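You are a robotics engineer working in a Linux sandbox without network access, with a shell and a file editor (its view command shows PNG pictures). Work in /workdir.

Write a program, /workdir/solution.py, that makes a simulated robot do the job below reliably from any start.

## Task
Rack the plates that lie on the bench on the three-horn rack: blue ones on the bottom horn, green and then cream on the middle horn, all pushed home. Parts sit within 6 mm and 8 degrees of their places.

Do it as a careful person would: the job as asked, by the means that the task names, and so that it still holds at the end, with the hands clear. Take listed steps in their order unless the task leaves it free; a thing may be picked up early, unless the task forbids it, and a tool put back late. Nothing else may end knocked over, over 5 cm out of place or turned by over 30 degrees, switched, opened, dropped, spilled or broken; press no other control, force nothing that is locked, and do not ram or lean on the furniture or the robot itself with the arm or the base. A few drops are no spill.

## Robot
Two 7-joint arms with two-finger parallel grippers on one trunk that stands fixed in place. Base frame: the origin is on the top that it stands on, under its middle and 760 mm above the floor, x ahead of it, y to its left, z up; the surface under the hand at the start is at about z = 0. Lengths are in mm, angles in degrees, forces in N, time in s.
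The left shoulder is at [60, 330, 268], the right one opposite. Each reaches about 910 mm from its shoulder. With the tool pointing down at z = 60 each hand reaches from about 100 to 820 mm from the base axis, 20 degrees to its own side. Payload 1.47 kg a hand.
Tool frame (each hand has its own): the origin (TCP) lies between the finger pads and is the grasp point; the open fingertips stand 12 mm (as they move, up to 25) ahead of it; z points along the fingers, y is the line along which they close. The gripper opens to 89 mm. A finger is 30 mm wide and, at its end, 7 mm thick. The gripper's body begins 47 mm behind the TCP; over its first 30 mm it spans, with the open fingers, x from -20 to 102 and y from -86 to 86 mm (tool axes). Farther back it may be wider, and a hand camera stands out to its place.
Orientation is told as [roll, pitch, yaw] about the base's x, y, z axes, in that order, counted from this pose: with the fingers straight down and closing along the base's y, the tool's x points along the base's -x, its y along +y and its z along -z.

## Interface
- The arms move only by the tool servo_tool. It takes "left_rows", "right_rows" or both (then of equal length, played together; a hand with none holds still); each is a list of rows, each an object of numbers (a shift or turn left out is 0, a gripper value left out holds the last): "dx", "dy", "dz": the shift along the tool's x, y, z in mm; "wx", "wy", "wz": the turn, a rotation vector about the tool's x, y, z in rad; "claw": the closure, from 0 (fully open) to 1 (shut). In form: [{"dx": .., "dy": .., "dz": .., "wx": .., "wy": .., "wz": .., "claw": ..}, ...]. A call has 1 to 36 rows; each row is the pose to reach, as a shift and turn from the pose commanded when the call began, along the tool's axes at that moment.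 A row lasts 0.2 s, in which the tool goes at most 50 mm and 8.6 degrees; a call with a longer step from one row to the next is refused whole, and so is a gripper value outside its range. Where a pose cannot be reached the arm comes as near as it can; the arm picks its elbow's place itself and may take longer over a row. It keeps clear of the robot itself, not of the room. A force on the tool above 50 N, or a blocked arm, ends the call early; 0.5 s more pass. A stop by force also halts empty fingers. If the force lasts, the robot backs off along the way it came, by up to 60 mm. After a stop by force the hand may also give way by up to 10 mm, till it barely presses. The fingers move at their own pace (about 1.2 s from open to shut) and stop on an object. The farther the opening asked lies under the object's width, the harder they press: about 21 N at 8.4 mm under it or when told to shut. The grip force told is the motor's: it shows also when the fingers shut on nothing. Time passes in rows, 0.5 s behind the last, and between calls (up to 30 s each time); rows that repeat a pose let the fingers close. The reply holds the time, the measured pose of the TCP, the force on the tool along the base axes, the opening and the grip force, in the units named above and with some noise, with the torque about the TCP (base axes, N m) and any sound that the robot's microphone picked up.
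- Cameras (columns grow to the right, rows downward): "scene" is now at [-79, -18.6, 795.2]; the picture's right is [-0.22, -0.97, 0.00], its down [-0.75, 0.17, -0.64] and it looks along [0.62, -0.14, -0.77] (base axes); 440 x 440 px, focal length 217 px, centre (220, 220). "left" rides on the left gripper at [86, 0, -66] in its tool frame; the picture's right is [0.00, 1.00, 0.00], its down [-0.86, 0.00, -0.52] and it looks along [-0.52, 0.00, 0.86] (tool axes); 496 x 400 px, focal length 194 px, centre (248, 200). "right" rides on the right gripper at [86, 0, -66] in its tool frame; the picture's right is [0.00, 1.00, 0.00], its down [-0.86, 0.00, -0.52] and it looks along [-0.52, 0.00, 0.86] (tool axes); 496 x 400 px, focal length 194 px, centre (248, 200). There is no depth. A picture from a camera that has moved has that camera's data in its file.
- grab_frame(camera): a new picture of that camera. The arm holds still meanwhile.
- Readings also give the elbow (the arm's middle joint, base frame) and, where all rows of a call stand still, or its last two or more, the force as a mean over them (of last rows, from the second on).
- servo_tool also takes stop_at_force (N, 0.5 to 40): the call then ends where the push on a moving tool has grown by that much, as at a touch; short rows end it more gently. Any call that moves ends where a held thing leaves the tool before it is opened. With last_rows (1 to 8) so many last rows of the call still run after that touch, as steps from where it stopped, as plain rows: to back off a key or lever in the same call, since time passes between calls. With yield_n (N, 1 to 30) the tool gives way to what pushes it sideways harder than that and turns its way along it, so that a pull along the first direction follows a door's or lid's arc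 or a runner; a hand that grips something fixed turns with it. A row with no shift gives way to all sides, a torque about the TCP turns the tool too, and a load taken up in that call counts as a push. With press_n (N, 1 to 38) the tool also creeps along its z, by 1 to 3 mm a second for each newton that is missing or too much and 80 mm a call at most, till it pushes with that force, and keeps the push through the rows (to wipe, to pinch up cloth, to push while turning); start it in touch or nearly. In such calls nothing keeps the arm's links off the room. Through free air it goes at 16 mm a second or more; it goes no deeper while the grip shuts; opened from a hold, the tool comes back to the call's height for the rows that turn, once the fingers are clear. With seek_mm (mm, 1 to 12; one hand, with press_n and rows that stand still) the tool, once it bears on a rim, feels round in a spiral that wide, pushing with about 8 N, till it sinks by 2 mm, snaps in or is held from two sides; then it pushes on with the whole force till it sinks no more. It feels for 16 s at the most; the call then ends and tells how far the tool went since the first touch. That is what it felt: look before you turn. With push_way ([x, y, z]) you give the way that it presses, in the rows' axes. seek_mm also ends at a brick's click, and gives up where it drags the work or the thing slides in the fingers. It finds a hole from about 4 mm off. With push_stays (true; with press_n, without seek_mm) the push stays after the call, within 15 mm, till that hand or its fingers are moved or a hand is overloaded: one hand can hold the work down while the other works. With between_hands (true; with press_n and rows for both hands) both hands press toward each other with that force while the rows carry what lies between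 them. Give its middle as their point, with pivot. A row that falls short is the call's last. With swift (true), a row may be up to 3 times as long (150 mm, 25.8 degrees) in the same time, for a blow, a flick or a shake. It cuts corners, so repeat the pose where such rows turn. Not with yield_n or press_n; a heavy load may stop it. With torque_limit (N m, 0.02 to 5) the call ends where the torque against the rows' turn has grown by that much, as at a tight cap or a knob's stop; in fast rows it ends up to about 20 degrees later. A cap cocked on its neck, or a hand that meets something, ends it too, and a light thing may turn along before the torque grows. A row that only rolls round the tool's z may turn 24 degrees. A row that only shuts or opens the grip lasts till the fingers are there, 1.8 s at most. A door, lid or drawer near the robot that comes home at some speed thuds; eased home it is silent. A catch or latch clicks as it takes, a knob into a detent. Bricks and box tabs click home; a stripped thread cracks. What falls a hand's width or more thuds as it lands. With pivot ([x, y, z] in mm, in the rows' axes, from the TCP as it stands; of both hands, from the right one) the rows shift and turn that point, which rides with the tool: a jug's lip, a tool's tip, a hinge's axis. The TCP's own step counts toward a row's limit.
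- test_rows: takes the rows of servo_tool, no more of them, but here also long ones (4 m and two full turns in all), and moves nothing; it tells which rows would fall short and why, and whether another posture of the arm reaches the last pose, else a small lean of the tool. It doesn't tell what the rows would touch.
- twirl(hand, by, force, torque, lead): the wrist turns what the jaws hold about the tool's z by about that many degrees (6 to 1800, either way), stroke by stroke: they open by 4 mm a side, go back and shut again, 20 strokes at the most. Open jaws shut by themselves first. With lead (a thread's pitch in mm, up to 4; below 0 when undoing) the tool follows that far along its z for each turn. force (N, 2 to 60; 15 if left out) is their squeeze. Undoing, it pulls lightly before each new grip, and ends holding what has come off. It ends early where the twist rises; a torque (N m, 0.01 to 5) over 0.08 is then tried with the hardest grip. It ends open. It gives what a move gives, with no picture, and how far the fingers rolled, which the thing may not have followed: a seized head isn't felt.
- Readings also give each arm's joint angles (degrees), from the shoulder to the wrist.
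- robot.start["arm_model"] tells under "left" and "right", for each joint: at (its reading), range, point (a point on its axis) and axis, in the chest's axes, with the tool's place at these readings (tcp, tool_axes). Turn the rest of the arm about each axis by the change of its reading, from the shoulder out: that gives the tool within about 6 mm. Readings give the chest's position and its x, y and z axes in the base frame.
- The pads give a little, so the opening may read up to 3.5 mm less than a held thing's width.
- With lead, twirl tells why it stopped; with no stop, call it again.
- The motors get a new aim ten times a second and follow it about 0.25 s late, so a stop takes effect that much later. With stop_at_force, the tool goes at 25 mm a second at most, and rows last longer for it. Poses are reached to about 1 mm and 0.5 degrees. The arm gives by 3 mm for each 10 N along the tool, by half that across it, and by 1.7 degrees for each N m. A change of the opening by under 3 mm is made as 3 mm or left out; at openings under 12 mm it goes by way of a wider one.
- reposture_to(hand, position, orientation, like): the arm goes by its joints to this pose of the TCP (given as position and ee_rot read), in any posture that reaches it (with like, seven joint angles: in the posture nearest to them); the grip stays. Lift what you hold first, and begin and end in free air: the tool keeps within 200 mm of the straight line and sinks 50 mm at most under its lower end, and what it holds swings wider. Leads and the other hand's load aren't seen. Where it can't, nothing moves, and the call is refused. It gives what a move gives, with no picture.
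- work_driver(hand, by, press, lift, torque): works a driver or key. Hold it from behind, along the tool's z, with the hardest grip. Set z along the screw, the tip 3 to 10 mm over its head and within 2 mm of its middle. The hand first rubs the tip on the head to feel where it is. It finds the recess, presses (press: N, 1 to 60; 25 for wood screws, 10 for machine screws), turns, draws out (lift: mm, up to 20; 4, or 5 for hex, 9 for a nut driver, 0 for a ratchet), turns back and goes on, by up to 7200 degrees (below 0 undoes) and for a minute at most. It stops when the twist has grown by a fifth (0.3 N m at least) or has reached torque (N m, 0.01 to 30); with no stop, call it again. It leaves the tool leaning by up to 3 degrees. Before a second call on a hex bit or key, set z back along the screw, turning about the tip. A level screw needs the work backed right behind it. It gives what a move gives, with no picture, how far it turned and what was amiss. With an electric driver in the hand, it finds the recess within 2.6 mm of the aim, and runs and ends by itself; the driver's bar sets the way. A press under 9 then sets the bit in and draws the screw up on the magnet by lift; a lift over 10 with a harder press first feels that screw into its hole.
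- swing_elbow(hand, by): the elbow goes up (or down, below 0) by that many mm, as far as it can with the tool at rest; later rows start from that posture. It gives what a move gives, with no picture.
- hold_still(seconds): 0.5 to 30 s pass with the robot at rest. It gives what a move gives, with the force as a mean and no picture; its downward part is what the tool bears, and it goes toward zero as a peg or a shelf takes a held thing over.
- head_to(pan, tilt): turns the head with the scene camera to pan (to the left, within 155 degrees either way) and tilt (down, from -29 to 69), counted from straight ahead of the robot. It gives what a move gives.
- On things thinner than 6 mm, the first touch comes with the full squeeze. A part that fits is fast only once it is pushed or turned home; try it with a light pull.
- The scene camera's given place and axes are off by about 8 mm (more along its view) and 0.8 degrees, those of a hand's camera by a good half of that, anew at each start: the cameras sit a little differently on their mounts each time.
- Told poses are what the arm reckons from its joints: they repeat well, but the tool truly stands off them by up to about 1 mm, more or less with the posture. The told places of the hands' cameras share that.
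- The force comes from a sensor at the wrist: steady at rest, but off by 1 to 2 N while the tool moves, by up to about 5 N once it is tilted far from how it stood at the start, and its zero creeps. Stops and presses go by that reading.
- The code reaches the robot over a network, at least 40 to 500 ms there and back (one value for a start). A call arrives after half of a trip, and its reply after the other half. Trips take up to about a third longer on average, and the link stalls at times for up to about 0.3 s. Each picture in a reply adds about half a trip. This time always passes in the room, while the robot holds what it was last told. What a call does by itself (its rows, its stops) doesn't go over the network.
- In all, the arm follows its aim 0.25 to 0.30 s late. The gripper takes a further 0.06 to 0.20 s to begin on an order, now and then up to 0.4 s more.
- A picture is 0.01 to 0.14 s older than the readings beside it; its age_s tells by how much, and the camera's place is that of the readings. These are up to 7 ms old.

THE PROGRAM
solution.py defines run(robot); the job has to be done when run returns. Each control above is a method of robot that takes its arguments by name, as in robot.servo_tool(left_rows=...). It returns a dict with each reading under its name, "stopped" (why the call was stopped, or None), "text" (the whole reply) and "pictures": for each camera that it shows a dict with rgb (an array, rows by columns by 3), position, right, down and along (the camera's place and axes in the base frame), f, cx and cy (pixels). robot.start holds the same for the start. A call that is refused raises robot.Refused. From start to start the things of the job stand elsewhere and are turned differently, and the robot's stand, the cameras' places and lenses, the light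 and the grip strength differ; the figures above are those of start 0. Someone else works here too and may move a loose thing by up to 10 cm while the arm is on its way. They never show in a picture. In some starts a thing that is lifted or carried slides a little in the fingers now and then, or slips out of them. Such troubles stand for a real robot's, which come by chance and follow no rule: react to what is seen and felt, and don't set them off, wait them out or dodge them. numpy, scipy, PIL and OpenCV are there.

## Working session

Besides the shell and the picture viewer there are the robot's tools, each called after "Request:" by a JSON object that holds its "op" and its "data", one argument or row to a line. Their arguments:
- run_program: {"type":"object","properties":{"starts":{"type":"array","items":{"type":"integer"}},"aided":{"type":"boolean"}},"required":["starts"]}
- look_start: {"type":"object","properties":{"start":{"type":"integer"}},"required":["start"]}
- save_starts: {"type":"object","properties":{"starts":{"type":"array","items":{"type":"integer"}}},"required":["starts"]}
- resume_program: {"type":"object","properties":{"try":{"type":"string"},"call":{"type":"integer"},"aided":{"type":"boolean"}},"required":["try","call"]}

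Start 0 reads:
time_s: 0.0
left_position: [319.5, -27.6, 389.6]
left_ee_rot: [0.0, 0.0, 0.0]
left_contact_force: [0.0, 0.0, 0.0]
left_torque: [0.0, 0.0, 0.0]
left_finger_gap: 88.9
left_grip_force: 0.1
left_joint angles: [51.9, -5.9, 1.9, 96.9, 0.2, 89.0, -126.1]
left_elbow: [72.1, 312.1, 564.9]
right_position: [325.3, -367.0, 440.9]
right_ee_rot: [0.0, 0.0, 0.0]
right_contact_force: [0.0, 0.0, 0.0]
right_torque: [0.0, 0.0, 0.0]
right_finger_gap: 88.9
right_grip_force: 0.0
right_joint angles: [-54.8, -41.6, 24.4, 111.7, 16.6, 106.6, 148.8]
right_elbow: [-14.1, -187.9, 518.9]
chest position: [-0.0, 0.0, 268.1]
chest axes: [[1.0, 0.0, 0.0], [0.0, 1.0, 0.0], [0.0, 0.0, 1.0]]
head pan, tilt: [-12.9, 50.6]
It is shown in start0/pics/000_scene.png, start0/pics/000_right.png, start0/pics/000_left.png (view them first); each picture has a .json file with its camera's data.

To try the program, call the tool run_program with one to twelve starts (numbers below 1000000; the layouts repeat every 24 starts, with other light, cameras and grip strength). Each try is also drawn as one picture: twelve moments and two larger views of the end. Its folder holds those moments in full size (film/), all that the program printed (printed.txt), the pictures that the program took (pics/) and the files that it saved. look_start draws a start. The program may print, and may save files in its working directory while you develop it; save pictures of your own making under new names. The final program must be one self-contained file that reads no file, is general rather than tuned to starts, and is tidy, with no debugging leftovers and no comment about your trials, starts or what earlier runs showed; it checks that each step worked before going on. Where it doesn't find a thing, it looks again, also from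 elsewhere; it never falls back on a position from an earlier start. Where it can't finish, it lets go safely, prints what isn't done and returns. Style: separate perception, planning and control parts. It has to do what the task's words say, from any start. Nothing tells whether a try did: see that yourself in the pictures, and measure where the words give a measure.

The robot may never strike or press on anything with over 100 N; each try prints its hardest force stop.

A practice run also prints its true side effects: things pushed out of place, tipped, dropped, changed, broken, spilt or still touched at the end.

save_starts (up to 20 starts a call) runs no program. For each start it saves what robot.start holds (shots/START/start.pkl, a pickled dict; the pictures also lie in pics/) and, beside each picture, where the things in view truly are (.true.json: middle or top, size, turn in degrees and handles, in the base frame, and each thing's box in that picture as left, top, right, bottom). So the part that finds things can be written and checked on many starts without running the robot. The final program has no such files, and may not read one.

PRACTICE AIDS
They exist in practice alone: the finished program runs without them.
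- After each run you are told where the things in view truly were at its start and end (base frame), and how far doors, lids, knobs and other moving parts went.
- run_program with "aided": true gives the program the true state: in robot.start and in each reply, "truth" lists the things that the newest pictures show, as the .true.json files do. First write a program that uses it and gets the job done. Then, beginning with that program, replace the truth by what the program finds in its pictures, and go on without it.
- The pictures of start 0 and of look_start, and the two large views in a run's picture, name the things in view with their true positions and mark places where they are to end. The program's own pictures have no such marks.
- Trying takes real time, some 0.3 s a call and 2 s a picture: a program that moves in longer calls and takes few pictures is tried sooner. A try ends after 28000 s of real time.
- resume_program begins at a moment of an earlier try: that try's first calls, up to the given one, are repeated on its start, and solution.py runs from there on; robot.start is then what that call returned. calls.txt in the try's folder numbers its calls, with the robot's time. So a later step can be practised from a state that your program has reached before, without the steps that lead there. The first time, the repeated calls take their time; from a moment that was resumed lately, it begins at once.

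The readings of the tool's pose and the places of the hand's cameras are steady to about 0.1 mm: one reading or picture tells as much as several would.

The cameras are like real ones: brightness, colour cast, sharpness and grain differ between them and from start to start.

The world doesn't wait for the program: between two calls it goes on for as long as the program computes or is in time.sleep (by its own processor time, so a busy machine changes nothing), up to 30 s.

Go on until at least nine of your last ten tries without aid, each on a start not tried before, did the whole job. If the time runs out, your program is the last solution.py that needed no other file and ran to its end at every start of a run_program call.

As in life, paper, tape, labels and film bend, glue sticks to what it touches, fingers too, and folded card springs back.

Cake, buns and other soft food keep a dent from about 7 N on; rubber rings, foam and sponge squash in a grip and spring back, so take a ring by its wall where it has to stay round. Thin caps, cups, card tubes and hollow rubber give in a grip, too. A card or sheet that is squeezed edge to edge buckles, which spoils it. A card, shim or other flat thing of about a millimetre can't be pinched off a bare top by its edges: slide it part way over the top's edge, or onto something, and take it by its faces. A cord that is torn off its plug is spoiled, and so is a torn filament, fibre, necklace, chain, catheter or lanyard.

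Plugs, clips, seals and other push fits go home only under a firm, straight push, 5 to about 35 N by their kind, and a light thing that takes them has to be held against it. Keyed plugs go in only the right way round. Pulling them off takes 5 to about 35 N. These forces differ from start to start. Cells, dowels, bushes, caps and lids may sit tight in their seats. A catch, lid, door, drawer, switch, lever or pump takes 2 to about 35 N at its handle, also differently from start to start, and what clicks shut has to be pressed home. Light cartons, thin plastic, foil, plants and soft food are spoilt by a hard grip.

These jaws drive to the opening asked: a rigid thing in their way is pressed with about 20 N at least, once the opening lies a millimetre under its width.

```bash
cd /workdir; ls -laR . | head -50; cat start0/pics/*.json
```

```text
.:
total 16
drwxr-xr-x  4 agent agent 4096 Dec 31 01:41 .
drwxr-xr-x 22 root  root  4096 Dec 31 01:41 ..
drwxr-xr-x  2 agent agent 4096 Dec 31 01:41 pics
drwxr-xr-x  3 agent agent 4096 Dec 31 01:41 start0

./pics:
total 8
drwxr-xr-x 2 agent agent 4096 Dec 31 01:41 .
drwxr-xr-x 4 agent agent 4096 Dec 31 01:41 ..

./start0:
total 12
drwxr-xr-x 3 agent agent 4096 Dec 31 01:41 .
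drwxr-xr-x 4 agent agent 4096 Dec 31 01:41 ..
drwxr-xr-x 2 agent agent 4096 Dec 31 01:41 pics

./start0/pics:
total 912
drwxr-xr-x 2 agent agent   4096 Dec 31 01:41 .
drwxr-xr-x 3 agent agent   4096 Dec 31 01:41 ..
-rw-r--r-- 1 agent agent    192 Jan  1  1970 000_left.json
-rw-r--r-- 1 agent agent 307798 Jan  1  1970 000_left.png
-rw-r--r-- 1 agent agent    192 Jan  1  1970 000_right.json
-rw-r--r-- 1 agent agent 277384 Jan  1  1970 000_right.png
-rw-r--r-- 1 agent agent    196 Jan  1  1970 000_scene.json
-rw-r--r-- 1 agent agent 323265 Jan  1  1970 000_scene.png
{"position": [232.9, -27.4, 456.2], "right": [0.0009, 1.0, 0.0009], "down": [0.8564, -0.0013, 0.5165], "along": [0.5165, 0.0004, -0.8564], "f": 194.3, "cx": 248.0, "cy": 200.0, "age_s": 0.047}{"position": [238.7, -367.1, 507.4], "right": [0.001, 1.0, 0.0012], "down": [0.8565, -0.0015, 0.5161], "along": [0.5161, 0.0006, -0.8565], "f": 194.3, "cx": 248.0, "cy": 200.0, "age_s": 0.043}{"position": [-79.0, -18.6, 795.2], "right": [-0.2233, -0.9747, 0.0], "down": [-0.7529, 0.1725, -0.6352], "along": [0.6191, -0.1419, -0.7724], "f": 217.4, "cx": 220.0, "cy": 220.0, "age_s": 0.038}
```

View /workdir/start0/pics/000_scene.png

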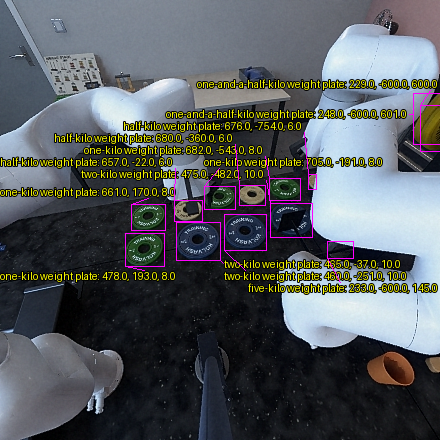

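View /workdir/start0/pics/000_right.png

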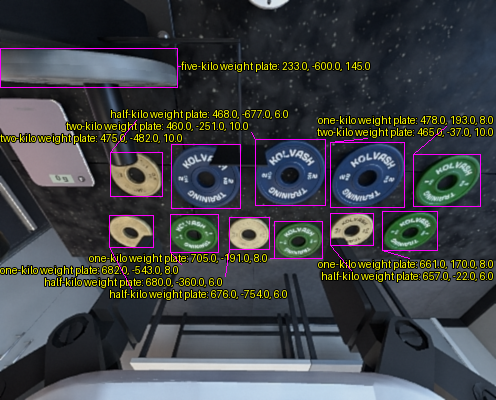

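View /workdir/start0/pics/000_left.png

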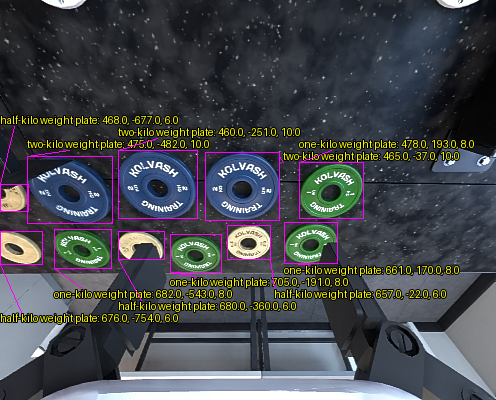

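Request:
{"op": "save_starts", "data": {
  "starts": [0,1,2,3,4,5,6,7,8,9,10,11,12,13,14,15,16,17,18,19]
}}

```text
shots/0: start.pkl, pics/000_scene.true.json, pics/000_right.true.json, pics/000_left.true.json
shots/1: start.pkl, pics/000_scene.true.json, pics/000_right.true.json, pics/000_left.true.json
shots/2: start.pkl, pics/000_scene.true.json, pics/000_right.true.json, pics/000_left.true.json
shots/3: start.pkl, pics/000_scene.true.json, pics/000_right.true.json, pics/000_left.true.json
shots/4: start.pkl, pics/000_scene.true.json, pics/000_right.true.json, pics/000_left.true.json
shots/5: start.pkl, pics/000_scene.true.json, pics/000_right.true.json, pics/000_left.true.json
shots/6: start.pkl, pics/000_scene.true.json, pics/000_right.true.json, pics/000_left.true.json
shots/7: start.pkl, pics/000_scene.true.json, pics/000_right.true.json, pics/000_left.true.json
shots/8: start.pkl, pics/000_scene.true.json, pics/000_right.true.json, pics/000_left.true.json
shots/9: start.pkl, pics/000_scene.true.json, pics/000_right.true.json, pics/000_left.true.json
shots/10: start.pkl, pics/000_scene.true.json, pics/000_right.true.json, pics/000_left.true.json
shots/11: start.pkl, pics/000_scene.true.json, pics/000_right.true.json, pics/000_left.true.json
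shots/12: start.pkl, pics/000_scene.true.json, pics/000_right.true.json, pics/000_left.true.json
shots/13: start.pkl, pics/000_scene.true.json, pics/000_right.true.json, pics/000_left.true.json
shots/14: start.pkl, pics/000_scene.true.json, pics/000_right.true.json, pics/000_left.true.json
shots/15: start.pkl, pics/000_scene.true.json, pics/000_right.true.json, pics/000_left.true.json
shots/16: start.pkl, pics/000_scene.true.json, pics/000_right.true.json, pics/000_left.true.json
shots/17: start.pkl, pics/000_scene.true.json, pics/000_right.true.json, pics/000_left.true.json
shots/18: start.pkl, pics/000_scene.true.json, pics/000_right.true.json, pics/000_left.true.json
shots/19: start.pkl, pics/000_scene.true.json, pics/000_right.true.json, pics/000_left.true.json
```

Request:
{"op": "look_start", "data": {
  "start": 1
}}

```text
time_s: 0.0
left_position: [319.4, -22.7, 441.9]
left_ee_rot: [-0.1, 0.1, 0.1]
left_contact_force: [0.0, 0.0, 0.0]
left_torque: [0.0, 0.0, 0.0]
left_finger_gap: 88.8
left_grip_force: 0.1
left_joint angles: [50.6, -3.7, 2.9, 85.6, 0.3, 98.1, -126.5]
left_elbow: [79.0, 301.9, 564.0]
right_position: [440.9, -493.9, 435.9]
right_ee_rot: [0.0, 0.0, 0.1]
right_contact_force: [0.0, 0.0, 0.0]
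right_torque: [0.0, 0.0, 0.0]
right_finger_gap: 88.8
right_grip_force: 0.0
right_joint angles: [-86.2, -15.6, 51.2, 91.5, 12.2, 98.2, 145.7]
right_elbow: [97.9, -279.9, 558.9]
chest position: [-0.1, -0.0, 268.0]
chest axes: [[1.0, 0.0004, 0.0], [-0.0004, 1.0, 0.0], [0.0, 0.0, 1.0]]
head pan, tilt: [-13.9, 51.6]
pictures: runs/002_start1/pics/000_scene.png, runs/002_start1/pics/000_right.png, runs/002_start1/pics/000_left.png
```

```bash
cd /workdir; ls; ls -R shots/0 runs; cat shots/0/pics/000_scene.true.json; echo; cat shots/0/pics/000_right.true.json; nproc; free -g; python3 -c "import cv2, scipy, numpy; print(cv2.__version__, scipy.__version__, numpy.__version__)"; pip list 2>/dev/null
```

```text
pics
runs
shots
start0
runs:
002_start1

runs/002_start1:
pics

runs/002_start1/pics:
000_left.json
000_left.png
000_right.json
000_right.png
000_scene.json
000_scene.png

shots/0:
pics
start.pkl

shots/0/pics:
000_left.json
000_left.png
000_left.true.json
000_right.json
000_right.png
000_right.true.json
000_scene.json
000_scene.png
000_scene.true.json
{"time_s": 0.0, "things": [{"name": "two-kilo weight plate", "centre": [465.0, -37.0, 10.0], "size": [190.0, 190.0, 19.0], "yaw": 87.0, "tilt": 0, "foot_top_z": [0.0, 19.0], "box": [176, 222, 220, 260]}, {"name": "two-kilo weight plate", "centre": [475.0, -482.0, 10.0], "size": [190.0, 190.0, 19.0], "yaw": 87.0, "tilt": 0, "foot_top_z": [0.0, 19.0], "box": [270, 203, 312, 237]}, {"name": "two-kilo weight plate", "centre": [460.0, -251.0, 10.0], "size": [190.0, 190.0, 19.0], "yaw": 90.0, "tilt": 0, "foot_top_z": [0.0, 19.0], "box": [224, 214, 266, 250]}, {"name": "one-kilo weight plate", "centre": [478.0, 193.0, 8.0], "size": [160.0, 160.0, 15.0], "yaw": 88.0, "tilt": 0, "foot_top_z": [0.0, 15.0], "box": [125, 233, 164, 266]},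 {"name": "one-kilo weight plate", "centre": [661.0, 170.0, 8.0], "size": [160.0, 160.0, 15.0], "yaw": 87.0, "tilt": 0, "foot_top_z": [0.0, 15.0], "box": [131, 204, 165, 230]}, {"name": "one-kilo weight plate", "centre": [705.0, -191.0, 8.0], "size": [160.0, 160.0, 15.0], "yaw": 94.0, "tilt": 0, "foot_top_z": [0.0, 15.0], "box": [204, 186, 235, 209]}, {"name": "one-kilo weight plate", "centre": [682.0, -543.0, 8.0], "size": [160.0, 160.0, 15.0], "yaw": 99.0, "tilt": 0, "foot_top_z": [0.0, 15.0], "box": [269, 178, 300, 200]}, {"name": "half-kilo weight plate", "centre": [468.0, -677.0, 6.0], "size": [135.0, 135.0, 12.0], "yaw": 87.0, "tilt": 0, "foot_top_z": [0.0, 13.0]}, {"name": "half-kilo weight plate", "centre": [657.0, -22.0, 6.0], "size": [135.0, 135.0, 12.0], "yaw": 91.0, "tilt": 0, "foot_top_z": [0.0, 13.0], "box": [174, 200, 202, 221]}, {"name": "half-kilo weight plate", "centre": [680.0, -360.0, 6.0], "size": [135.0, 135.0, 12.0], "yaw": 90.0, "tilt": 0, "foot_top_z": [0.0, 13.0], "box": [239, 185, 265, 205]}, {"name": "half-kilo weight plate", "centre": [676.0, -754.0, 6.0], "size": [135.0, 135.0, 12.0], "yaw": 107.0, "tilt": 0, "foot_top_z": [0.0, 13.0], "box": [308, 174, 316, 189]}, {"name": "one-and-a-half-kilo weight plate", "centre": [248.0, -600.0, 601.0], "size": [175.0, 175.0, 18.0], "yaw": 95.0, "tilt": 87, "foot_top_z": [481.0, 721.0], "box": [413, 93, 440, 144]}, {"name": "one-and-a-half-kilo weight plate", "centre": [229.0, -600.0, 600.0], "size": [175.0, 175.0, 18.0], "yaw": 92.0, "tilt": 87, "foot_top_z": [480.0, 720.0], "box": [420, 105, 440, 151]}, {"name": "five-kilo weight plate", "centre": [233.0, -600.0, 145.0], "size": [230.0, 230.0, 26.0], "yaw": 92.0, "tilt": 87, "foot_top_z": [-13.0, 302.0], "box": [327, 241, 353, 258]}]}
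{"time_s": 0.0, "things": [{"name": "two-kilo weight plate", "centre": [465.0, -37.0, 10.0], "size": [190.0, 190.0, 19.0], "yaw": 87.0, "tilt": 0, "foot_top_z": [0.0, 19.0], "box": [330, 142, 404, 207]}, {"name": "two-kilo weight plate", "centre": [475.0, -482.0, 10.0], "size": [190.0, 190.0, 19.0], "yaw": 87.0, "tilt": 0, "foot_top_z": [0.0, 19.0], "box": [171, 144, 240, 208]}, {"name": "two-kilo weight plate", "centre": [460.0, -251.0, 10.0], "size": [190.0, 190.0, 19.0], "yaw": 90.0, "tilt": 0, "foot_top_z": [0.0, 19.0], "box": [255, 139, 325, 205]}, {"name": "one-kilo weight plate", "centre": [478.0, 193.0, 8.0], "size": [160.0, 160.0, 15.0], "yaw": 88.0, "tilt": 0, "foot_top_z": [0.0, 15.0], "box": [413, 154, 480, 206]}, {"name": "one-kilo weight plate", "centre": [661.0, 170.0, 8.0], "size": [160.0, 160.0, 15.0], "yaw": 87.0, "tilt": 0, "foot_top_z": [0.0, 15.0], "box": [382, 211, 437, 250]}, {"name": "one-kilo weight plate", "centre": [705.0, -191.0, 8.0], "size": [160.0, 160.0, 15.0], "yaw": 94.0, "tilt": 0, "foot_top_z": [0.0, 15.0], "box": [274, 221, 322, 258]}, {"name": "one-kilo weight plate", "centre": [682.0, -543.0, 8.0], "size": [160.0, 160.0, 15.0], "yaw": 99.0, "tilt": 0, "foot_top_z": [0.0, 15.0], "box": [170, 214, 218, 252]}, {"name": "half-kilo weight plate", "centre": [468.0, -677.0, 6.0], "size": [135.0, 135.0, 12.0], "yaw": 87.0, "tilt": 0, "foot_top_z": [0.0, 13.0], "box": [110, 152, 162, 196]}, {"name": "half-kilo weight plate", "centre": [657.0, -22.0, 6.0], "size": [135.0, 135.0, 12.0], "yaw": 91.0, "tilt": 0, "foot_top_z": [0.0, 13.0], "box": [330, 213, 373, 245]}, {"name": "half-kilo weight plate", "centre": [680.0, -360.0, 6.0], "size": [135.0, 135.0, 12.0], "yaw": 90.0, "tilt": 0, "foot_top_z": [0.0, 13.0], "box": [229, 217, 269, 249]}, {"name":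 "half-kilo weight plate", "centre": [676.0, -754.0, 6.0], "size": [135.0, 135.0, 12.0], "yaw": 107.0, "tilt": 0, "foot_top_z": [0.0, 13.0], "box": [109, 215, 153, 247]}, {"name": "one-and-a-half-kilo weight plate", "centre": [248.0, -600.0, 601.0], "size": [175.0, 175.0, 18.0], "yaw": 95.0, "tilt": 87, "foot_top_z": [481.0, 721.0]}, {"name": "one-and-a-half-kilo weight plate", "centre": [229.0, -600.0, 600.0], "size": [175.0, 175.0, 18.0], "yaw": 92.0, "tilt": 87, "foot_top_z": [480.0, 720.0]}, {"name": "five-kilo weight plate", "centre": [233.0, -600.0, 145.0], "size": [230.0, 230.0, 26.0], "yaw": 92.0, "tilt": 87, "foot_top_z": [-13.0, 302.0], "box": [0, 48, 177, 87]}]}2
               total        used        free      shared  buff/cache   available
Mem:               3           0           3           0           0           3
Swap:              0           0           0
4.12.0 1.16.1 2.3.5
```

View /workdir/runs/002_start1/pics/000_scene.png

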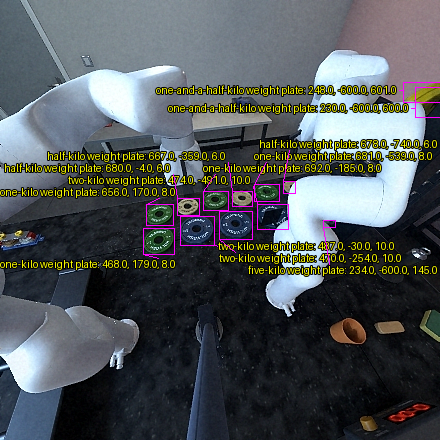

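View /workdir/runs/002_start1/pics/000_right.png

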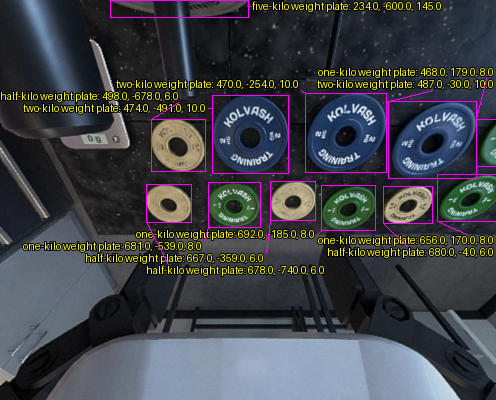

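```bash
cd /workdir; python3 - <<'E'
import json,pickle
for s in range(20):
    th={}
    for c in ['scene','left','right']:
        for t in json.load(open(f'shots/{s}/pics/000_{c}.true.json'))['things']:
            th[(t['name'],tuple(t['centre']))]=t
    st=pickle.load(open(f'shots/{s}/start.pkl','rb'))
    print('start',s,st['left_position'],st['right_position'],st['chest position'] if 'chest position' in st else '')
    d={}
    for (n,c),t in th.items(): d.setdefault(n,[]).append(tuple(int(x) for x in c))
    for n in d: print('   ',n[:12],d[n])
st=pickle.load(open('shots/0/start.pkl','rb'))
for k,v in st.items():
    if k!='pictures': print(k,':',v)
E
```

```text
start 0 [319.5, -27.6, 389.6] [325.3, -367.0, 440.9] [-0.0, 0.0, 268.1]
    two-kilo wei [(465, -37, 10), (475, -482, 10), (460, -251, 10)]
    one-kilo wei [(478, 193, 8), (661, 170, 8), (705, -191, 8), (682, -543, 8)]
    half-kilo we [(468, -677, 6), (657, -22, 6), (680, -360, 6), (676, -754, 6)]
    one-and-a-ha [(248, -600, 601), (229, -600, 600)]
    five-kilo we [(233, -600, 145)]
start 1 [319.4, -22.7, 441.9] [440.9, -493.9, 435.9] [-0.1, -0.0, 268.0]
    two-kilo wei [(487, -30, 10), (474, -491, 10), (470, -254, 10)]
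    one-kilo wei [(468, 179, 8), (656, 170, 8), (692, -185, 8), (681, -539, 8)]
    half-kilo we [(498, -678, 6), (680, -4, 6), (667, -359, 6), (678, -740, 6)]
    one-and-a-ha [(248, -600, 601), (230, -600, 600)]
    five-kilo we [(234, -600, 145)]
start 2 [320.0, -26.0, 390.0] [280.1, -273.3, 426.9] [0.1, 0.1, 267.9]
    two-kilo wei [(475, -36, 10), (469, -501, 10), (467, -275, 10)]
    one-kilo wei [(479, 187, 8), (685, 186, 8), (692, -182, 8), (701, -539, 8)]
    half-kilo we [(478, -701, 6), (673, 1, 6), (683, -364, 6), (667, -709, 6)]
    one-and-a-ha [(248, -600, 601), (230, -600, 600)]
    five-kilo we [(234, -600, 145)]
start 3 [391.4, -4.4, 390.2] [280.0, -274.0, 421.7] [0.2, -0.0, 268.1]
    two-kilo wei [(469, -39, 10), (486, -487, 10), (478, -261, 10)]
    one-kilo wei [(451, 198, 8), (671, 187, 8), (684, -176, 8), (690, -533, 8)]
    half-kilo we [(481, -688, 6), (682, 5, 6), (693, -348, 6), (684, -719, 6)]
    one-and-a-ha [(248, -600, 601), (230, -600, 600)]
    five-kilo we [(234, -600, 145)]
start 4 [391.4, 4.4, 417.2] [289.5, -263.8, 446.5] [0.1, 0.1, 267.9]
    two-kilo wei [(472, -38, 10), (448, -513, 10), (452, -276, 10)]
    one-kilo wei [(461, 203, 8), (702, 209, 8), (682, -182, 8), (679, -554, 8)]
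    half-kilo we [(493, -703, 6), (712, 6, 6), (668, -366, 6), (681, -728, 6)]
    one-and-a-ha [(248, -600, 601)]
start 5 [317.9, -36.9, 389.8] [372.0, -447.6, 493.6] [0.1, -0.1, 268.0]
    two-kilo wei [(425, -40, 10), (418, -495, 10), (419, -260, 10)]
    one-kilo wei [(424, 181, 8), (654, 164, 8), (637, -183, 8), (623, -551, 8)]
    half-kilo we [(452, -705, 6), (648, -6, 6), (616, -361, 6), (638, -740, 6)]
    five-kilo we [(183, -600, 145)]
start 6 [318.7, -31.5, 390.0] [281.7, -272.2, 474.3] [0.1, 0.1, 267.9]
    two-kilo wei [(457, -33, 10), (456, -492, 10), (464, -260, 10)]
    one-kilo wei [(473, 195, 8), (699, 181, 8), (681, -183, 8), (702, -531, 8)]
    half-kilo we [(471, -704, 6), (680, -10, 6), (713, -355, 6), (708, -723, 6)]
    one-and-a-ha [(248, -600, 601), (230, -600, 600)]
start 7 [319.9, -13.5, 482.0] [281.7, -272.5, 422.3] [0.1, 0.0, 267.9]
    two-kilo wei [(473, -40, 10), (458, -495, 10), (451, -260, 10)]
    one-kilo wei [(466, 183, 8), (682, 188, 8), (693, -193, 8), (697, -544, 8)]
    half-kilo we [(509, -697, 6), (702, -13, 6), (710, -372, 6), (687, -747, 6)]
    five-kilo we [(234, -600, 145)]
start 8 [391.8, 2.6, 389.6] [410.4, -396.9, 461.2] [-0.0, 0.1, 268.1]
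    two-kilo wei [(432, -44, 10), (405, -477, 10), (414, -257, 10)]
    one-kilo wei [(408, 174, 8), (616, 204, 8), (643, -201, 8), (616, -546, 8)]
    half-kilo we [(418, -675, 6), (629, 18, 6), (658, -373, 6), (649, -743, 6)]
    five-kilo we [(183, -600, 145)]
start 9 [390.9, 25.4, 427.0] [376.5, -448.1, 432.1] [0.1, -0.2, 267.8]
    two-kilo wei [(475, -40, 10), (470, -503, 10), (474, -246, 10)]
    one-kilo wei [(463, 192, 8), (695, 171, 8), (681, -181, 8), (694, -544, 8)]
    half-kilo we [(493, -707, 6), (667, -6, 6), (679, -362, 6), (675, -741, 6)]
    one-and-a-ha [(248, -600, 601), (229, -600, 600)]
    five-kilo we [(233, -600, 145)]
start 10 [319.9, -16.3, 469.4] [299.4, -252.4, 444.8] [-0.0, -0.2, 267.8]
    two-kilo wei [(506, -31, 10), (519, -489, 10), (524, -256, 10)]
    one-kilo wei [(509, 181, 8), (728, 208, 8), (751, -185, 8), (733, -548, 8)]
    half-kilo we [(529, -696, 6), (719, -13, 6), (717, -355, 6), (745, -736, 6)]
    one-and-a-ha [(298, -600, 601)]
start 11 [320.3, -7.9, 438.2] [334.6, -390.8, 505.8] [0.0, 0.0, 268.0]
    two-kilo wei [(488, -35, 10), (473, -498, 10), (466, -266, 10)]
    one-kilo wei [(491, 177, 8), (705, 172, 8), (707, -187, 8), (697, -554, 8)]
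    half-kilo we [(466, -704, 6), (678, -7, 6), (689, -362, 6), (651, -737, 6)]
    one-and-a-ha [(248, -600, 601), (229, -600, 600)]
    five-kilo we [(233, -600, 145)]
start 12 [320.5, -13.0, 501.1] [420.8, -500.2, 420.7] [0.1, -0.0, 268.1]
    two-kilo wei [(468, -34, 10), (460, -510, 10), (464, -262, 10)]
    one-kilo wei [(459, 181, 8), (665, 179, 8), (707, -180, 8), (682, -530, 8)]
    half-kilo we [(481, -698, 6), (694, -7, 6), (709, -362, 6), (657, -703, 6)]
    one-and-a-ha [(248, -600, 601)]
    five-kilo we [(233, -600, 145)]
start 13 [320.3, -10.5, 487.9] [373.2, -438.5, 413.1] [0.1, 0.3, 267.7]
    two-kilo wei [(454, -40, 10), (442, -510, 10), (456, -273, 10)]
    one-kilo wei [(457, 185, 8), (691, 197, 8), (689, -182, 8), (679, -541, 8)]
    half-kilo we [(495, -695, 6), (699, 8, 6), (675, -358, 6), (679, -739, 6)]
    one-and-a-ha [(248, -600, 601), (229, -600, 600)]
    five-kilo we [(233, -600, 145)]
start 14 [319.0, -26.8, 390.1] [406.0, -462.3, 504.4] [-0.0, -0.0, 268.0]
    two-kilo wei [(452, -37, 10), (467, -495, 10), (476, -259, 10)]
    one-kilo wei [(462, 201, 8), (651, 177, 8), (690, -186, 8), (704, -551, 8)]
    half-kilo we [(489, -709, 6), (672, -4, 6), (681, -374, 6), (682, -756, 6)]
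    five-kilo we [(233, -600, 145)]
start 15 [320.5, 4.8, 486.2] [387.7, -494.6, 456.1] [0.1, -0.1, 268.0]
    two-kilo wei [(467, -36, 10), (458, -509, 10), (488, -256, 10)]
    one-kilo wei [(463, 205, 8), (658, 185, 8), (707, -195, 8), (705, -544, 8)]
    half-kilo we [(502, -692, 6), (709, -25, 6), (673, -367, 6), (669, -749, 6)]
    one-and-a-ha [(248, -600, 601), (229, -600, 600)]
    five-kilo we [(233, -600, 145)]
start 16 [320.5, -5.5, 446.5] [409.3, -517.3, 454.6] [-0.1, 0.0, 268.0]
    two-kilo wei [(410, -34, 10), (391, -495, 10), (410, -270, 10)]
    one-kilo wei [(420, 201, 8), (608, 164, 8), (639, -190, 8), (611, -540, 8)]
    half-kilo we [(433, -710, 6), (654, -12, 6), (616, -364, 6), (639, -755, 6)]
    five-kilo we [(184, -600, 145)]
start 17 [320.1, 21.4, 501.5] [291.6, -261.4, 446.2] [-0.0, -0.0, 268.0]
    two-kilo wei [(468, -34, 10), (472, -485, 10), (463, -252, 10)]
    one-kilo wei [(477, 201, 8), (693, 197, 8), (668, -169, 8), (676, -545, 8)]
    half-kilo we [(463, -686, 6), (661, 21, 6), (680, -353, 6), (675, -750, 6)]
start 18 [318.4, -31.5, 389.9] [276.0, -278.2, 463.8] [0.0, -0.1, 268.1]
    two-kilo wei [(480, -47, 10), (479, -500, 10), (475, -272, 10)]
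    one-kilo wei [(482, 178, 8), (692, 161, 8), (691, -179, 8), (694, -538, 8)]
    half-kilo we [(498, -701, 6), (690, -5, 6), (674, -366, 6), (700, -717, 6)]
    one-and-a-ha [(248, -600, 601), (229, -600, 600)]
start 19 [319.1, -26.7, 389.9] [331.9, -385.9, 477.4] [-0.1, -0.0, 268.0]
    two-kilo wei [(475, -40, 10), (457, -489, 10), (459, -260, 10)]
    one-kilo wei [(482, 190, 8), (696, 165, 8), (679, -184, 8), (687, -538, 8)]
    half-kilo we [(484, -690, 6), (676, -14, 6), (676, -351, 6), (684, -710, 6)]
    one-and-a-ha [(248, -600, 601), (229, -600, 600)]
    five-kilo we [(233, -600, 145)]
stopped : None
text : time_s: 0.0
left_position: [319.5, -27.6, 389.6]
left_ee_rot: [0.0, 0.0, 0.0]
left_contact_force: [0.0, 0.0, 0.0]
left_torque: [0.0, 0.0, 0.0]
left_finger_gap: 88.9
left_grip_force: 0.1
left_joint angles: [51.9, -5.9, 1.9, 96.9, 0.2, 89.0, -126.1]
left_elbow: [72.1, 312.1, 564.9]
right_position: [325.3, -367.0, 440.9]
right_ee_rot: [0.0, 0.0, 0.0]
right_contact_force: [0.0, 0.0, 0.0]
right_torque: [0.0, 0.0, 0.0]
right_finger_gap: 88.9
right_grip_force: 0.0
right_joint angles: [-54.8, -41.6, 24.4, 111.7, 16.6, 106.6, 148.8]
right_elbow: [-14.1, -187.9, 518.9]
chest position: [-0.0, 0.0, 268.1]
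chest axes: [[1.0, 0.0, 0.0], [0.0, 1.0, 0.0], [0.0, 0.0, 1.0]]
head pan, tilt: [-12.9, 50.6]
time_s : 0.0
left_position : [319.5, -27.6, 389.6]
left_ee_rot : [0.0, 0.0, 0.0]
left_contact_force : [0.0, 0.0, 0.0]
left_torque : [0.0, 0.0, 0.0]
left_finger_gap : 88.9
left_grip_force : 0.1
left_joint angles : [51.9, -5.9, 1.9, 96.9, 0.2, 89.0, -126.1]
left_elbow : [72.1, 312.1, 564.9]
right_position : [325.3, -367.0, 440.9]
right_ee_rot : [0.0, 0.0, 0.0]
right_contact_force : [0.0, 0.0, 0.0]
right_torque : [0.0, 0.0, 0.0]
right_finger_gap : 88.9
right_grip_force : 0.0
right_joint angles : [-54.8, -41.6, 24.4, 111.7, 16.6, 106.6, 148.8]
right_elbow : [-14.1, -187.9, 518.9]
chest position : [-0.0, 0.0, 268.1]
chest axes : [[1.0, 0.0, 0.0], [0.0, 1.0, 0.0], [0.0, 0.0, 1.0]]
head pan, tilt : [-12.9, 50.6]
arm_model : {'left': {'at': [51.93, -5.91, 1.94, 96.88, 0.22, 89.01, -126.15], 'range': [[-175.0, 175.0], [-116.0, 118.0], [-175.0, 175.0], [-3.0, 181.0], [-175.0, 175.0], [-95.0, 178.0], [-175.0, 175.0]], 'point': [[60.0, 330.0, 0.0], [60.0, 330.0, 0.0], [41.4, 353.7, 291.5], [72.2, 311.5, 296.9], [274.7, 33.8, 368.5], [274.7, 33.8, 368.5], [319.5, -27.6, 271.5]], 'axis': [[0.0, 0.0, -1.0], [0.7873, 0.6166, 0.0], [0.0634, -0.081, -0.9947], [0.8076, 0.5897, 0.0035], [-0.5897, 0.8075, 0.0172], [0.8076, 0.5898, -0.0004], [0.0003, 0.0003, 1.0]], 'slides': [False, False, False, False, False, False, False], 'tcp': [319.5, -27.7, 121.7], 'tool_axes': [[-1.0, 0.0001, 0.0003], [0.0001, 1.0, -0.0003], [-0.0003, -0.0003, -1.0]]}, 'right': {'at': [-54.85, -41.6, 24.43, 111.67, 16.64, 106.62, 148.77], 'range': [[-175.0, 175.0], [-116.0, 118.0], [-175.0, 175.0], [-3.0, 181.0], [-175.0, 175.0], [-95.0, 178.0], [-175.0, 175.0]], 'point': [[60.0, -330.0, 0.0], [60.0, -330.0, 0.0], [-52.0, -170.9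, 219.1], [-13.7, -187.7, 250.9], [260.4, -327.8, 419.9], [260.4, -327.8, 419.9], [325.4, -367.1, 322.8]], 'axis': [[0.0, 0.0, 1.0], [0.8176, 0.5757, 0.0], [-0.3822, 0.5428, 0.7478], [0.5664, 0.777, -0.2746], [0.8197, -0.4966, 0.2856], [0.5182, 0.8553, -0.0002], [-0.0005, 0.0001, -1.0]], 'slides': [False, False, False, False, False, False, False], 'tcp': [325.3, -367.1, 173.0], 'tool_axes': [[-1.0, -0.0003, 0.0005], [-0.0003, 1.0, 0.0001], [-0.0005, 0.0001, -1.0]]}}
```

Request:
{"op": "save_starts", "data": {
  "starts": [20,21,22,23]
}}

```text
shots/20: start.pkl, pics/000_scene.true.json, pics/000_right.true.json, pics/000_left.true.json
shots/21: start.pkl, pics/000_scene.true.json, pics/000_right.true.json, pics/000_left.true.json
shots/22: start.pkl, pics/000_scene.true.json, pics/000_right.true.json, pics/000_left.true.json
shots/23: start.pkl, pics/000_scene.true.json, pics/000_right.true.json, pics/000_left.true.json
```

```bash
cd /workdir; python3 - <<'E'
import cv2, numpy as np
ims=[]
for s in [0,5,10,16]:
    a=cv2.imread(f'shots/{s}/pics/000_right.png'); ims.append(cv2.resize(a,None,fx=1.6,fy=1.6,interpolation=cv2.INTER_CUBIC))
cv2.imwrite('pics/a.png',np.vstack([np.hstack(ims[:2]),np.hstack(ims[2:])]))
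E
cat > solution.py <<'E'
import numpy as np, pickle
from scipy.spatial.transform import Rotation as Rot
R0=np.diag([-1.,1,-1])
def rotm(e): return Rot.from_euler('xyz',e,degrees=True).as_matrix()@R0
def eul(R): return Rot.from_matrix(R@R0.T).as_euler('xyz',degrees=True)
def run(robot):
    st=robot.start
    def go(hand,p,e):
        nonlocal st
        r=robot.reposture_to(hand=hand,position=list(map(float,p)),orientation=list(map(float,e)))
        print(r['text']); st=r
        return r
    for pan,tilt in [(-13,50)]:
        r=robot.head_to(pan=pan,tilt=tilt); print(r['text'], r['pictures'].keys())
    for hand,p,e in [('left',[450,250,300],[0,0,0]),('right',[450,-250,300],[0,0,0]),('right',[560,-450,350],[0,30,0]),('right',[600,-500,400],[0,60,0]),('right',[500,-350,400],[-60,0,0]),('right',[400,-250,350],[0,-70,-90])]:
        try:
            go(hand,p,e); robot.grab_frame(camera=hand)
        except robot.Refused as ex: print('refused',ex)
    for pan,tilt in [(-60,40),(-90,50),(0,69),(30,45)]:
        r=robot.head_to(pan=pan,tilt=tilt); robot.grab_frame(camera='scene')
E
```

```text
(no output)
```

View /workdir/pics/a.png

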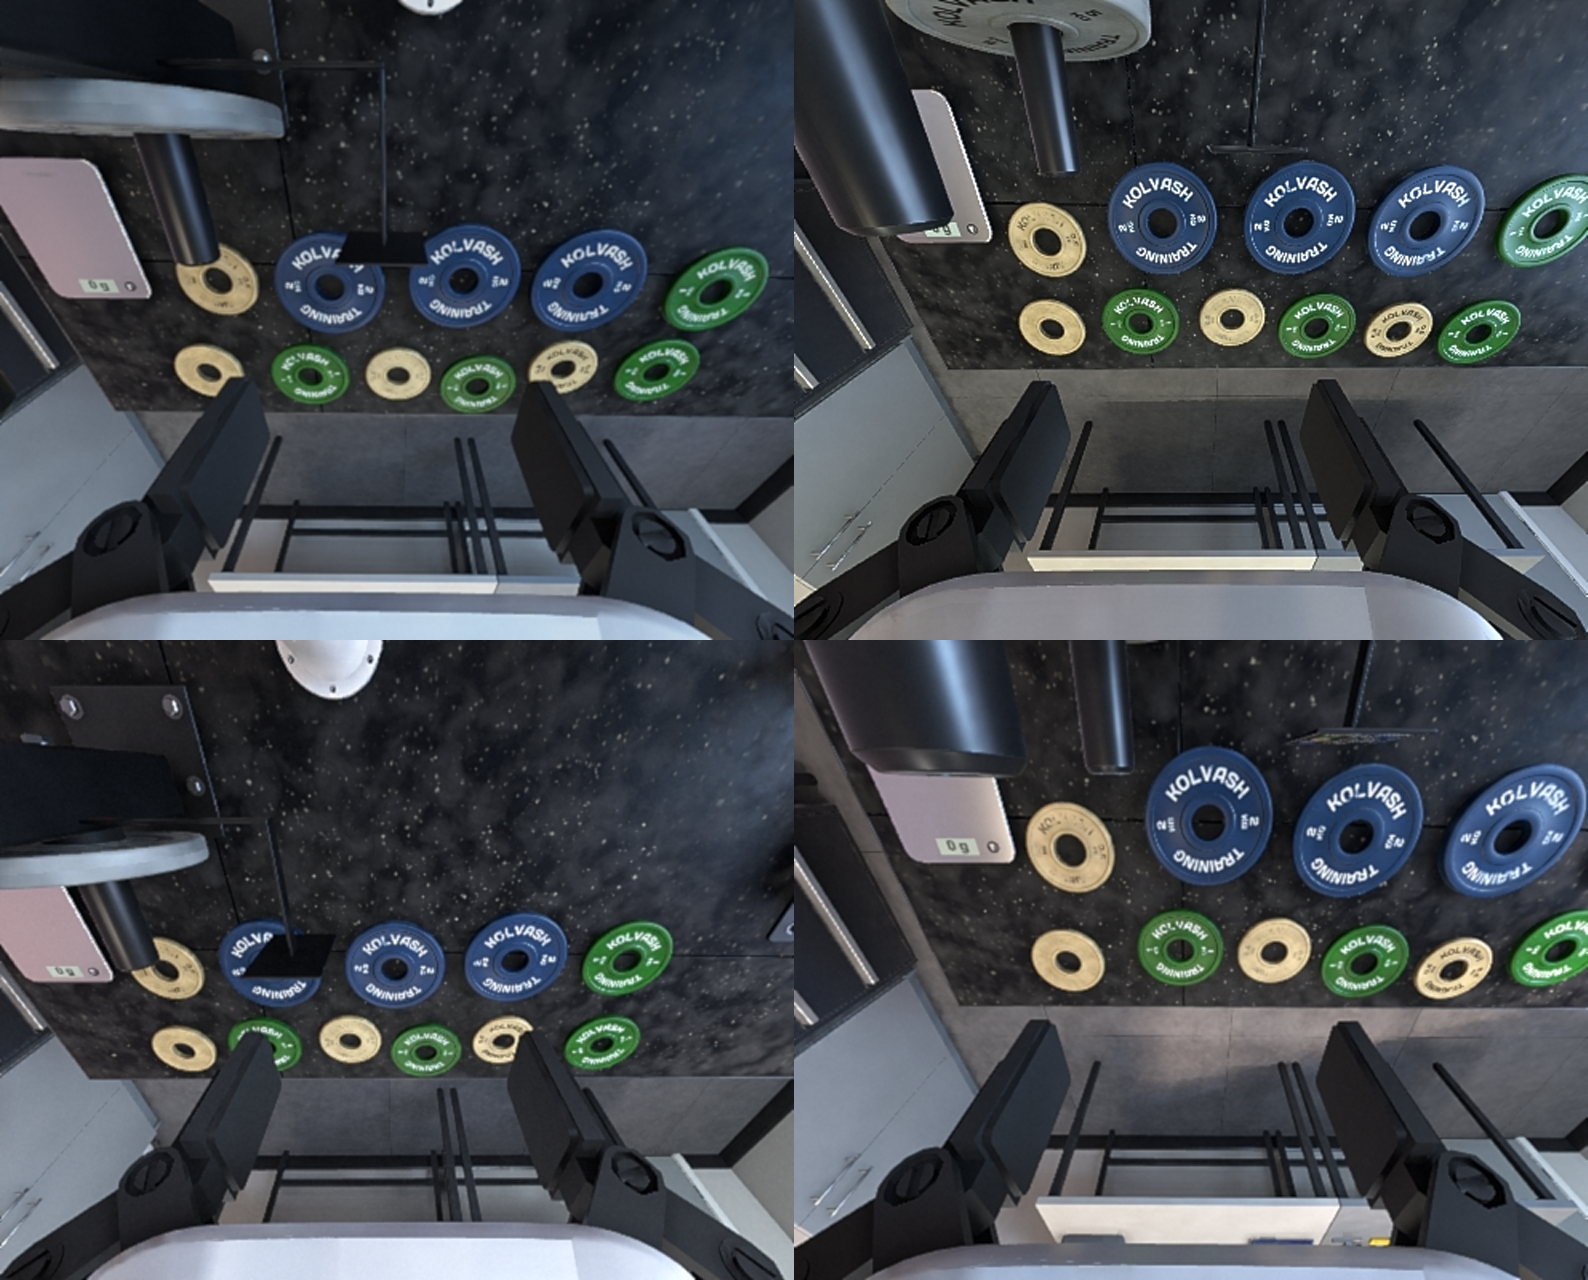

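Request:
{"op": "run_program", "data": {
  "starts": [0],
  "aided": true
}}

```text
start 0: the program ran to its end; ended at 22 s after 19 calls; force stops 0; side effects: none; picture: runs/004_start0/film.png
truly, at the start (base frame, mm): two-kilo weight plate middle [465.0, -37.0, 10.0], turned 87.0 degrees; two-kilo weight plate middle [475.0, -482.0, 10.0], turned 87.0 degrees; two-kilo weight plate middle [460.0, -251.0, 10.0], turned 90.0 degrees; one-kilo weight plate middle [478.0, 193.0, 8.0], turned 88.0 degrees; one-kilo weight plate middle [661.0, 170.0, 8.0], turned 87.0 degrees; one-kilo weight plate middle [705.0, -191.0, 8.0], turned 94.0 degrees; one-kilo weight plate middle [682.0, -543.0, 8.0], turned 99.0 degrees; half-kilo weight plate middle [468.0, -677.0, 6.0], turned 87.0 degrees; half-kilo weight plate middle [657.0, -22.0, 6.0], turned 91.0 degrees; half-kilo weight plate middle [680.0, -360.0, 6.0], turned 90.0 degrees; half-kilo weight plate middle [676.0, -754.0, 6.0], turned 107.0 degrees; one-and-a-half-kilo weight plate middle [248.0, -600.0, 601.0], turned 95.0 degrees; one-and-a-half-kilo weight plate middle [229.0, -600.0, 600.0], turned 92.0 degrees; five-kilo weight plate middle [233.0, -600.0, 145.0], turned 92.0 degrees
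truly, at the end (base frame, mm): two-kilo weight plate middle [465.0, -37.0, 10.0], turned 87.0 degrees; two-kilo weight plate middle [475.0, -482.0, 10.0], turned 87.0 degrees; two-kilo weight plate middle [460.0, -251.0, 10.0], turned 90.0 degrees; one-kilo weight plate middle [478.0, 193.0, 8.0], turned 88.0 degrees; one-kilo weight plate middle [661.0, 170.0, 8.0], turned 87.0 degrees; one-kilo weight plate middle [705.0, -191.0, 8.0], turned 94.0 degrees; one-kilo weight plate middle [682.0, -543.0, 8.0], turned 99.0 degrees; half-kilo weight plate middle [468.0, -677.0, 6.0], turned 87.0 degrees; half-kilo weight plate middle [657.0, -22.0, 6.0], turned 91.0 degrees; half-kilo weight plate middle [680.0, -360.0, 6.0], turned 90.0 degrees; half-kilo weight plate middle [676.0, -754.0, 6.0], turned 107.0 degrees; five-kilo weight plate middle [233.0, -600.0, 145.0], turned 92.0 degrees
finger_gap: 88.9
right_grip_force: 0.1
right_joint angles: [-54.8, -41.6, 24.5, 111.7, 16.7, 106.6, 148.8]
right_elbow: [-14.1, -187.9, 518.9]
chest position: [-0.0, 0.1, 268.1]
chest axes: [[1.0, 0.0002, 0.0], [-0.0002, 1.0, 0.0], [0.0, 0.0, 1.0]]
head pan, tilt: [-12.9, 50.0]
time_s: 4.9
left_position: [449.9, 249.7, 300.1]
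left_ee_rot: [0.0, -0.2, -0.2]
left_contact_force: [0.0, -0.1, 0.0]
left_torque: [0.02, -0.01, 0.0]
left_finger_gap: 88.9
left_grip_force: 0.1
left_joint angles: [44.8, -18.3, -28.7, 121.3, -9.1, 74.9, -160.4]
left_elbow: [42.9, 381.9, 561.0]
right_position: [450.1, -250.0, 299.3]
right_ee_rot: [0.0, 0.3, 0.1]
right_contact_force: [-0.2, 0.0, 0.0]
right_torque: [0.0, -0.03, 0.0]
right_finger_gap: 88.9
right_grip_force: 0.0
right_joint angles: [-96.9, -78.4, 53.0, 114.3, 61.3, 117.3, 137.7]
right_elbow: [136.1, -56.0, 357.9]
chest position: [-0.0, 0.0, 268.1]
chest axes: [[1.0, 0.0, 0.0], [0.0, 1.0, 0.0], [0.0, 0.0, 1.0]]
head pan, tilt: [-12.9, 50.0]
refused it found no way there; nothing moved
refused it found no way there; nothing moved
time_s: 7.8
left_position: [449.7, 249.7, 300.1]
left_ee_rot: [0.0, -0.2, -0.1]
left_contact_force: [0.2, 0.1, 0.0]
left_torque: [-0.02, 0.03, 0.0]
left_finger_gap: 88.9
left_grip_force: 0.0
left_joint angles: [44.8, -18.4, -28.7, 121.3, -9.1, 75.0, -160.4]
left_elbow: [42.9, 381.9, 561.0]
right_position: [500.7, -349.8, 399.9]
right_ee_rot: [-59.8, 0.1, -0.1]
right_contact_force: [0.9, -0.6, 1.7]
right_torque: [0.26, 0.05, -0.08]
right_finger_gap: 88.9
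right_grip_force: 0.0
right_joint angles: [-83.5, -55.6, 74.0, 106.8, -5.7, 77.7, 168.9]
right_elbow: [84.0, -92.1, 445.9]
chest position: [-0.0, 0.0, 268.1]
chest axes: [[1.0, 0.0, 0.0], [0.0, 1.0, 0.0], [0.0, 0.0, 1.0]]
head pan, tilt: [-12.9, 50.0]
time_s: 13.2
left_position: [449.8, 249.7, 300.1]
left_ee_rot: [0.0, -0.2, -0.2]
left_contact_force: [0.1, -0.1, -0.3]
left_torque: [0.01, 0.01, 0.0]
left_finger_gap: 88.9
left_grip_force: 0.0
left_joint angles: [44.8, -18.4, -28.7, 121.3, -9.1, 75.0, -160.4]
left_elbow: [42.9, 381.9, 561.0]
right_position: [400.3, -249.8, 350.3]
right_ee_rot: [0.1, -69.9, -90.3]
right_contact_force: [0.7, -0.7, 2.2]
right_torque: [0.34, 0.02, -0.07]
right_finger_gap: 88.9
right_grip_force: 0.2
right_joint angles: [36.5, 2.9, 9.4, 111.9, -47.9, 118.2, -45.4]
right_elbow: [108.1, -283.9, 558.1]
chest position: [-0.0, 0.0, 268.1]
chest axes: [[1.0, 0.0, 0.0], [0.0, 1.0, 0.0], [0.0, 0.0, 1.0]]
head pan, tilt: [-12.9, 50.0]
```

View /workdir/runs/004_start0/film.png

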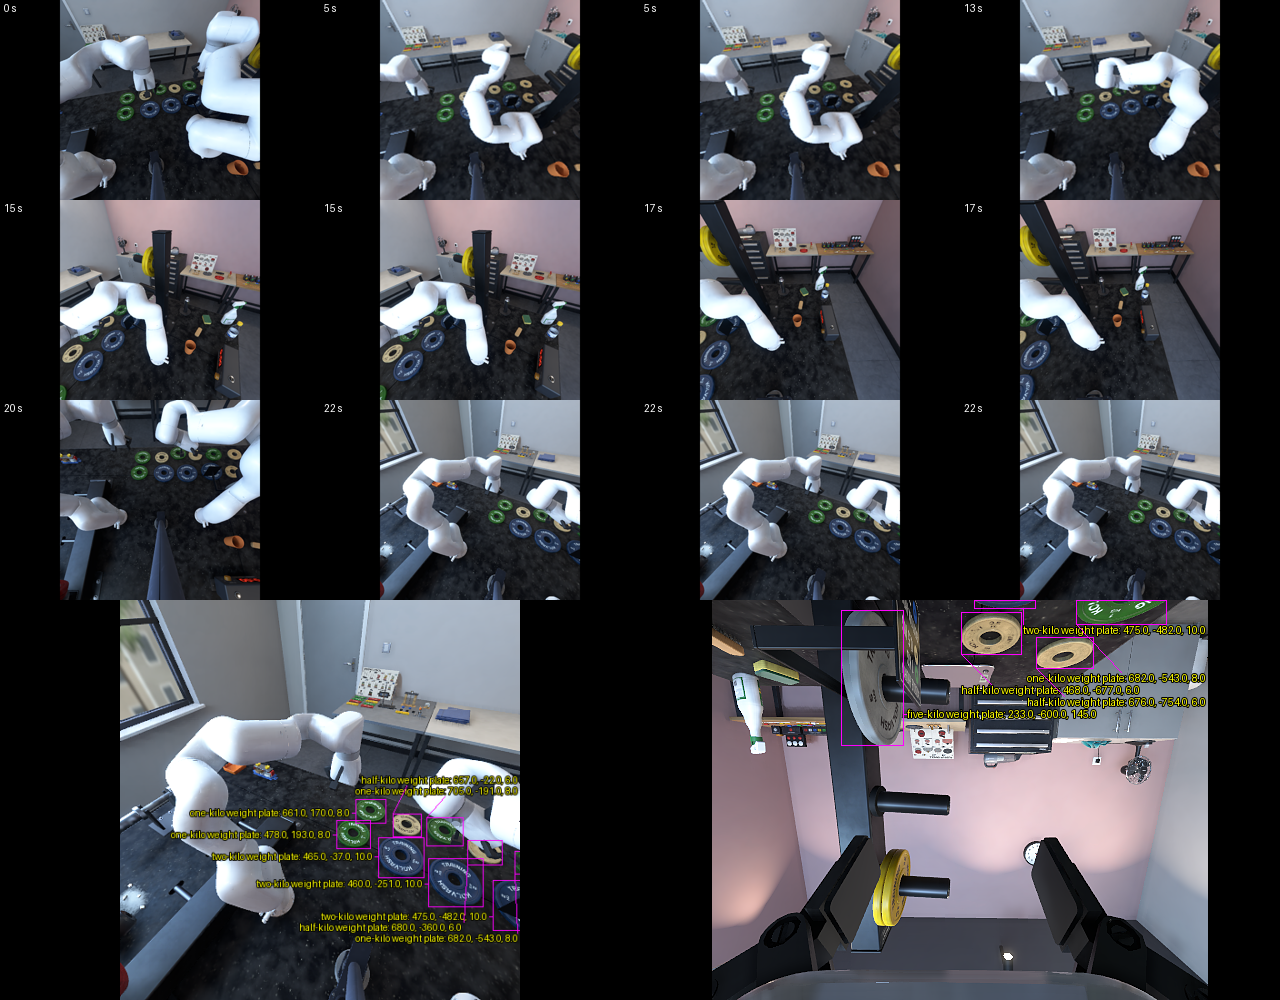

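```bash
cd /workdir; ls -R runs/004_start0; cat runs/004_start0/calls.txt; head -30 runs/004_start0/printed.txt
```

```text
runs/004_start0:
calls.txt
film
film.png
pics
printed.txt
solution.py

runs/004_start0/film:
00_0s.png
01_5s.png
02_5s.png
03_13s.png
04_15s.png
05_15s.png
06_17s.png
07_17s.png
08_20s.png
09_22s.png
10_22s.png
11_22s.png

runs/004_start0/pics:
000_left.json
000_left.png
000_right.json
000_right.png
000_scene.json
000_scene.png
003_left.json
003_left.png
005_right.json
005_right.png
010_right.json
010_right.png
013_right.json
013_right.png
015_scene.json
015_scene.png
017_scene.json
017_scene.png
019_scene.json
019_scene.png
021_scene.json
021_scene.png
1 1.1 s head_to
2 2.7 s reposture_to
3 2.9 s grab_frame
4 4.9 s reposture_to
5 5.1 s grab_frame
6 7.8 s reposture_to
7 8.0 s grab_frame
8 13.2 s reposture_to
9 13.4 s grab_frame
10 15.2 s head_to
11 15.4 s grab_frame
12 17.0 s head_to
13 17.2 s grab_frame
14 19.5 s head_to
15 19.7 s grab_frame
16 21.4 s head_to
17 21.5 s grab_frame
time_s: 1.1
left_position: [319.5, -27.6, 389.6]
left_ee_rot: [0.0, 0.0, 0.0]
left_contact_force: [0.1, 0.0, 0.0]
left_torque: [0.0, 0.02, 0.0]
left_finger_gap: 88.9
left_grip_force: 0.0
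left_joint angles: [51.9, -5.9, 1.9, 96.9, 0.2, 89.0, -126.1]
left_elbow: [72.1, 312.1, 564.9]
right_position: [325.3, -367.0, 440.9]
right_ee_rot: [0.0, 0.0, 0.0]
right_contact_force: [0.0, 0.1, 0.0]
right_torque: [-0.01, -0.01, 0.0]
right_finger_gap: 88.9
right_grip_force: 0.1
right_joint angles: [-54.9, -41.6, 24.4, 111.7, 16.6, 106.6, 148.8]
right_elbow: [-14.1, -187.9, 518.9]
chest position: [-0.0, 0.0, 268.1]
chest axes: [[1.0, 0.0, 0.0], [0.0, 1.0, 0.0], [0.0, 0.0, 1.0]]
head pan, tilt: [-12.9, 50.0] dict_keys([])
time_s: 2.7
left_position: [449.9, 250.5, 299.9]
left_ee_rot: [-0.1, -0.1, -0.1]
left_contact_force: [0.1, 0.1, -0.1]
left_torque: [-0.02, 0.02, 0.01]
left_finger_gap: 88.9
left_grip_force: 0.0
left_joint angles: [44.8, -18.4, -28.9, 121.2, -8.9, 75.0, -160.6]
left_elbow: [42.9, 381.9, 561.0]
right_position: [325.5, -366.6, 440.8]
```

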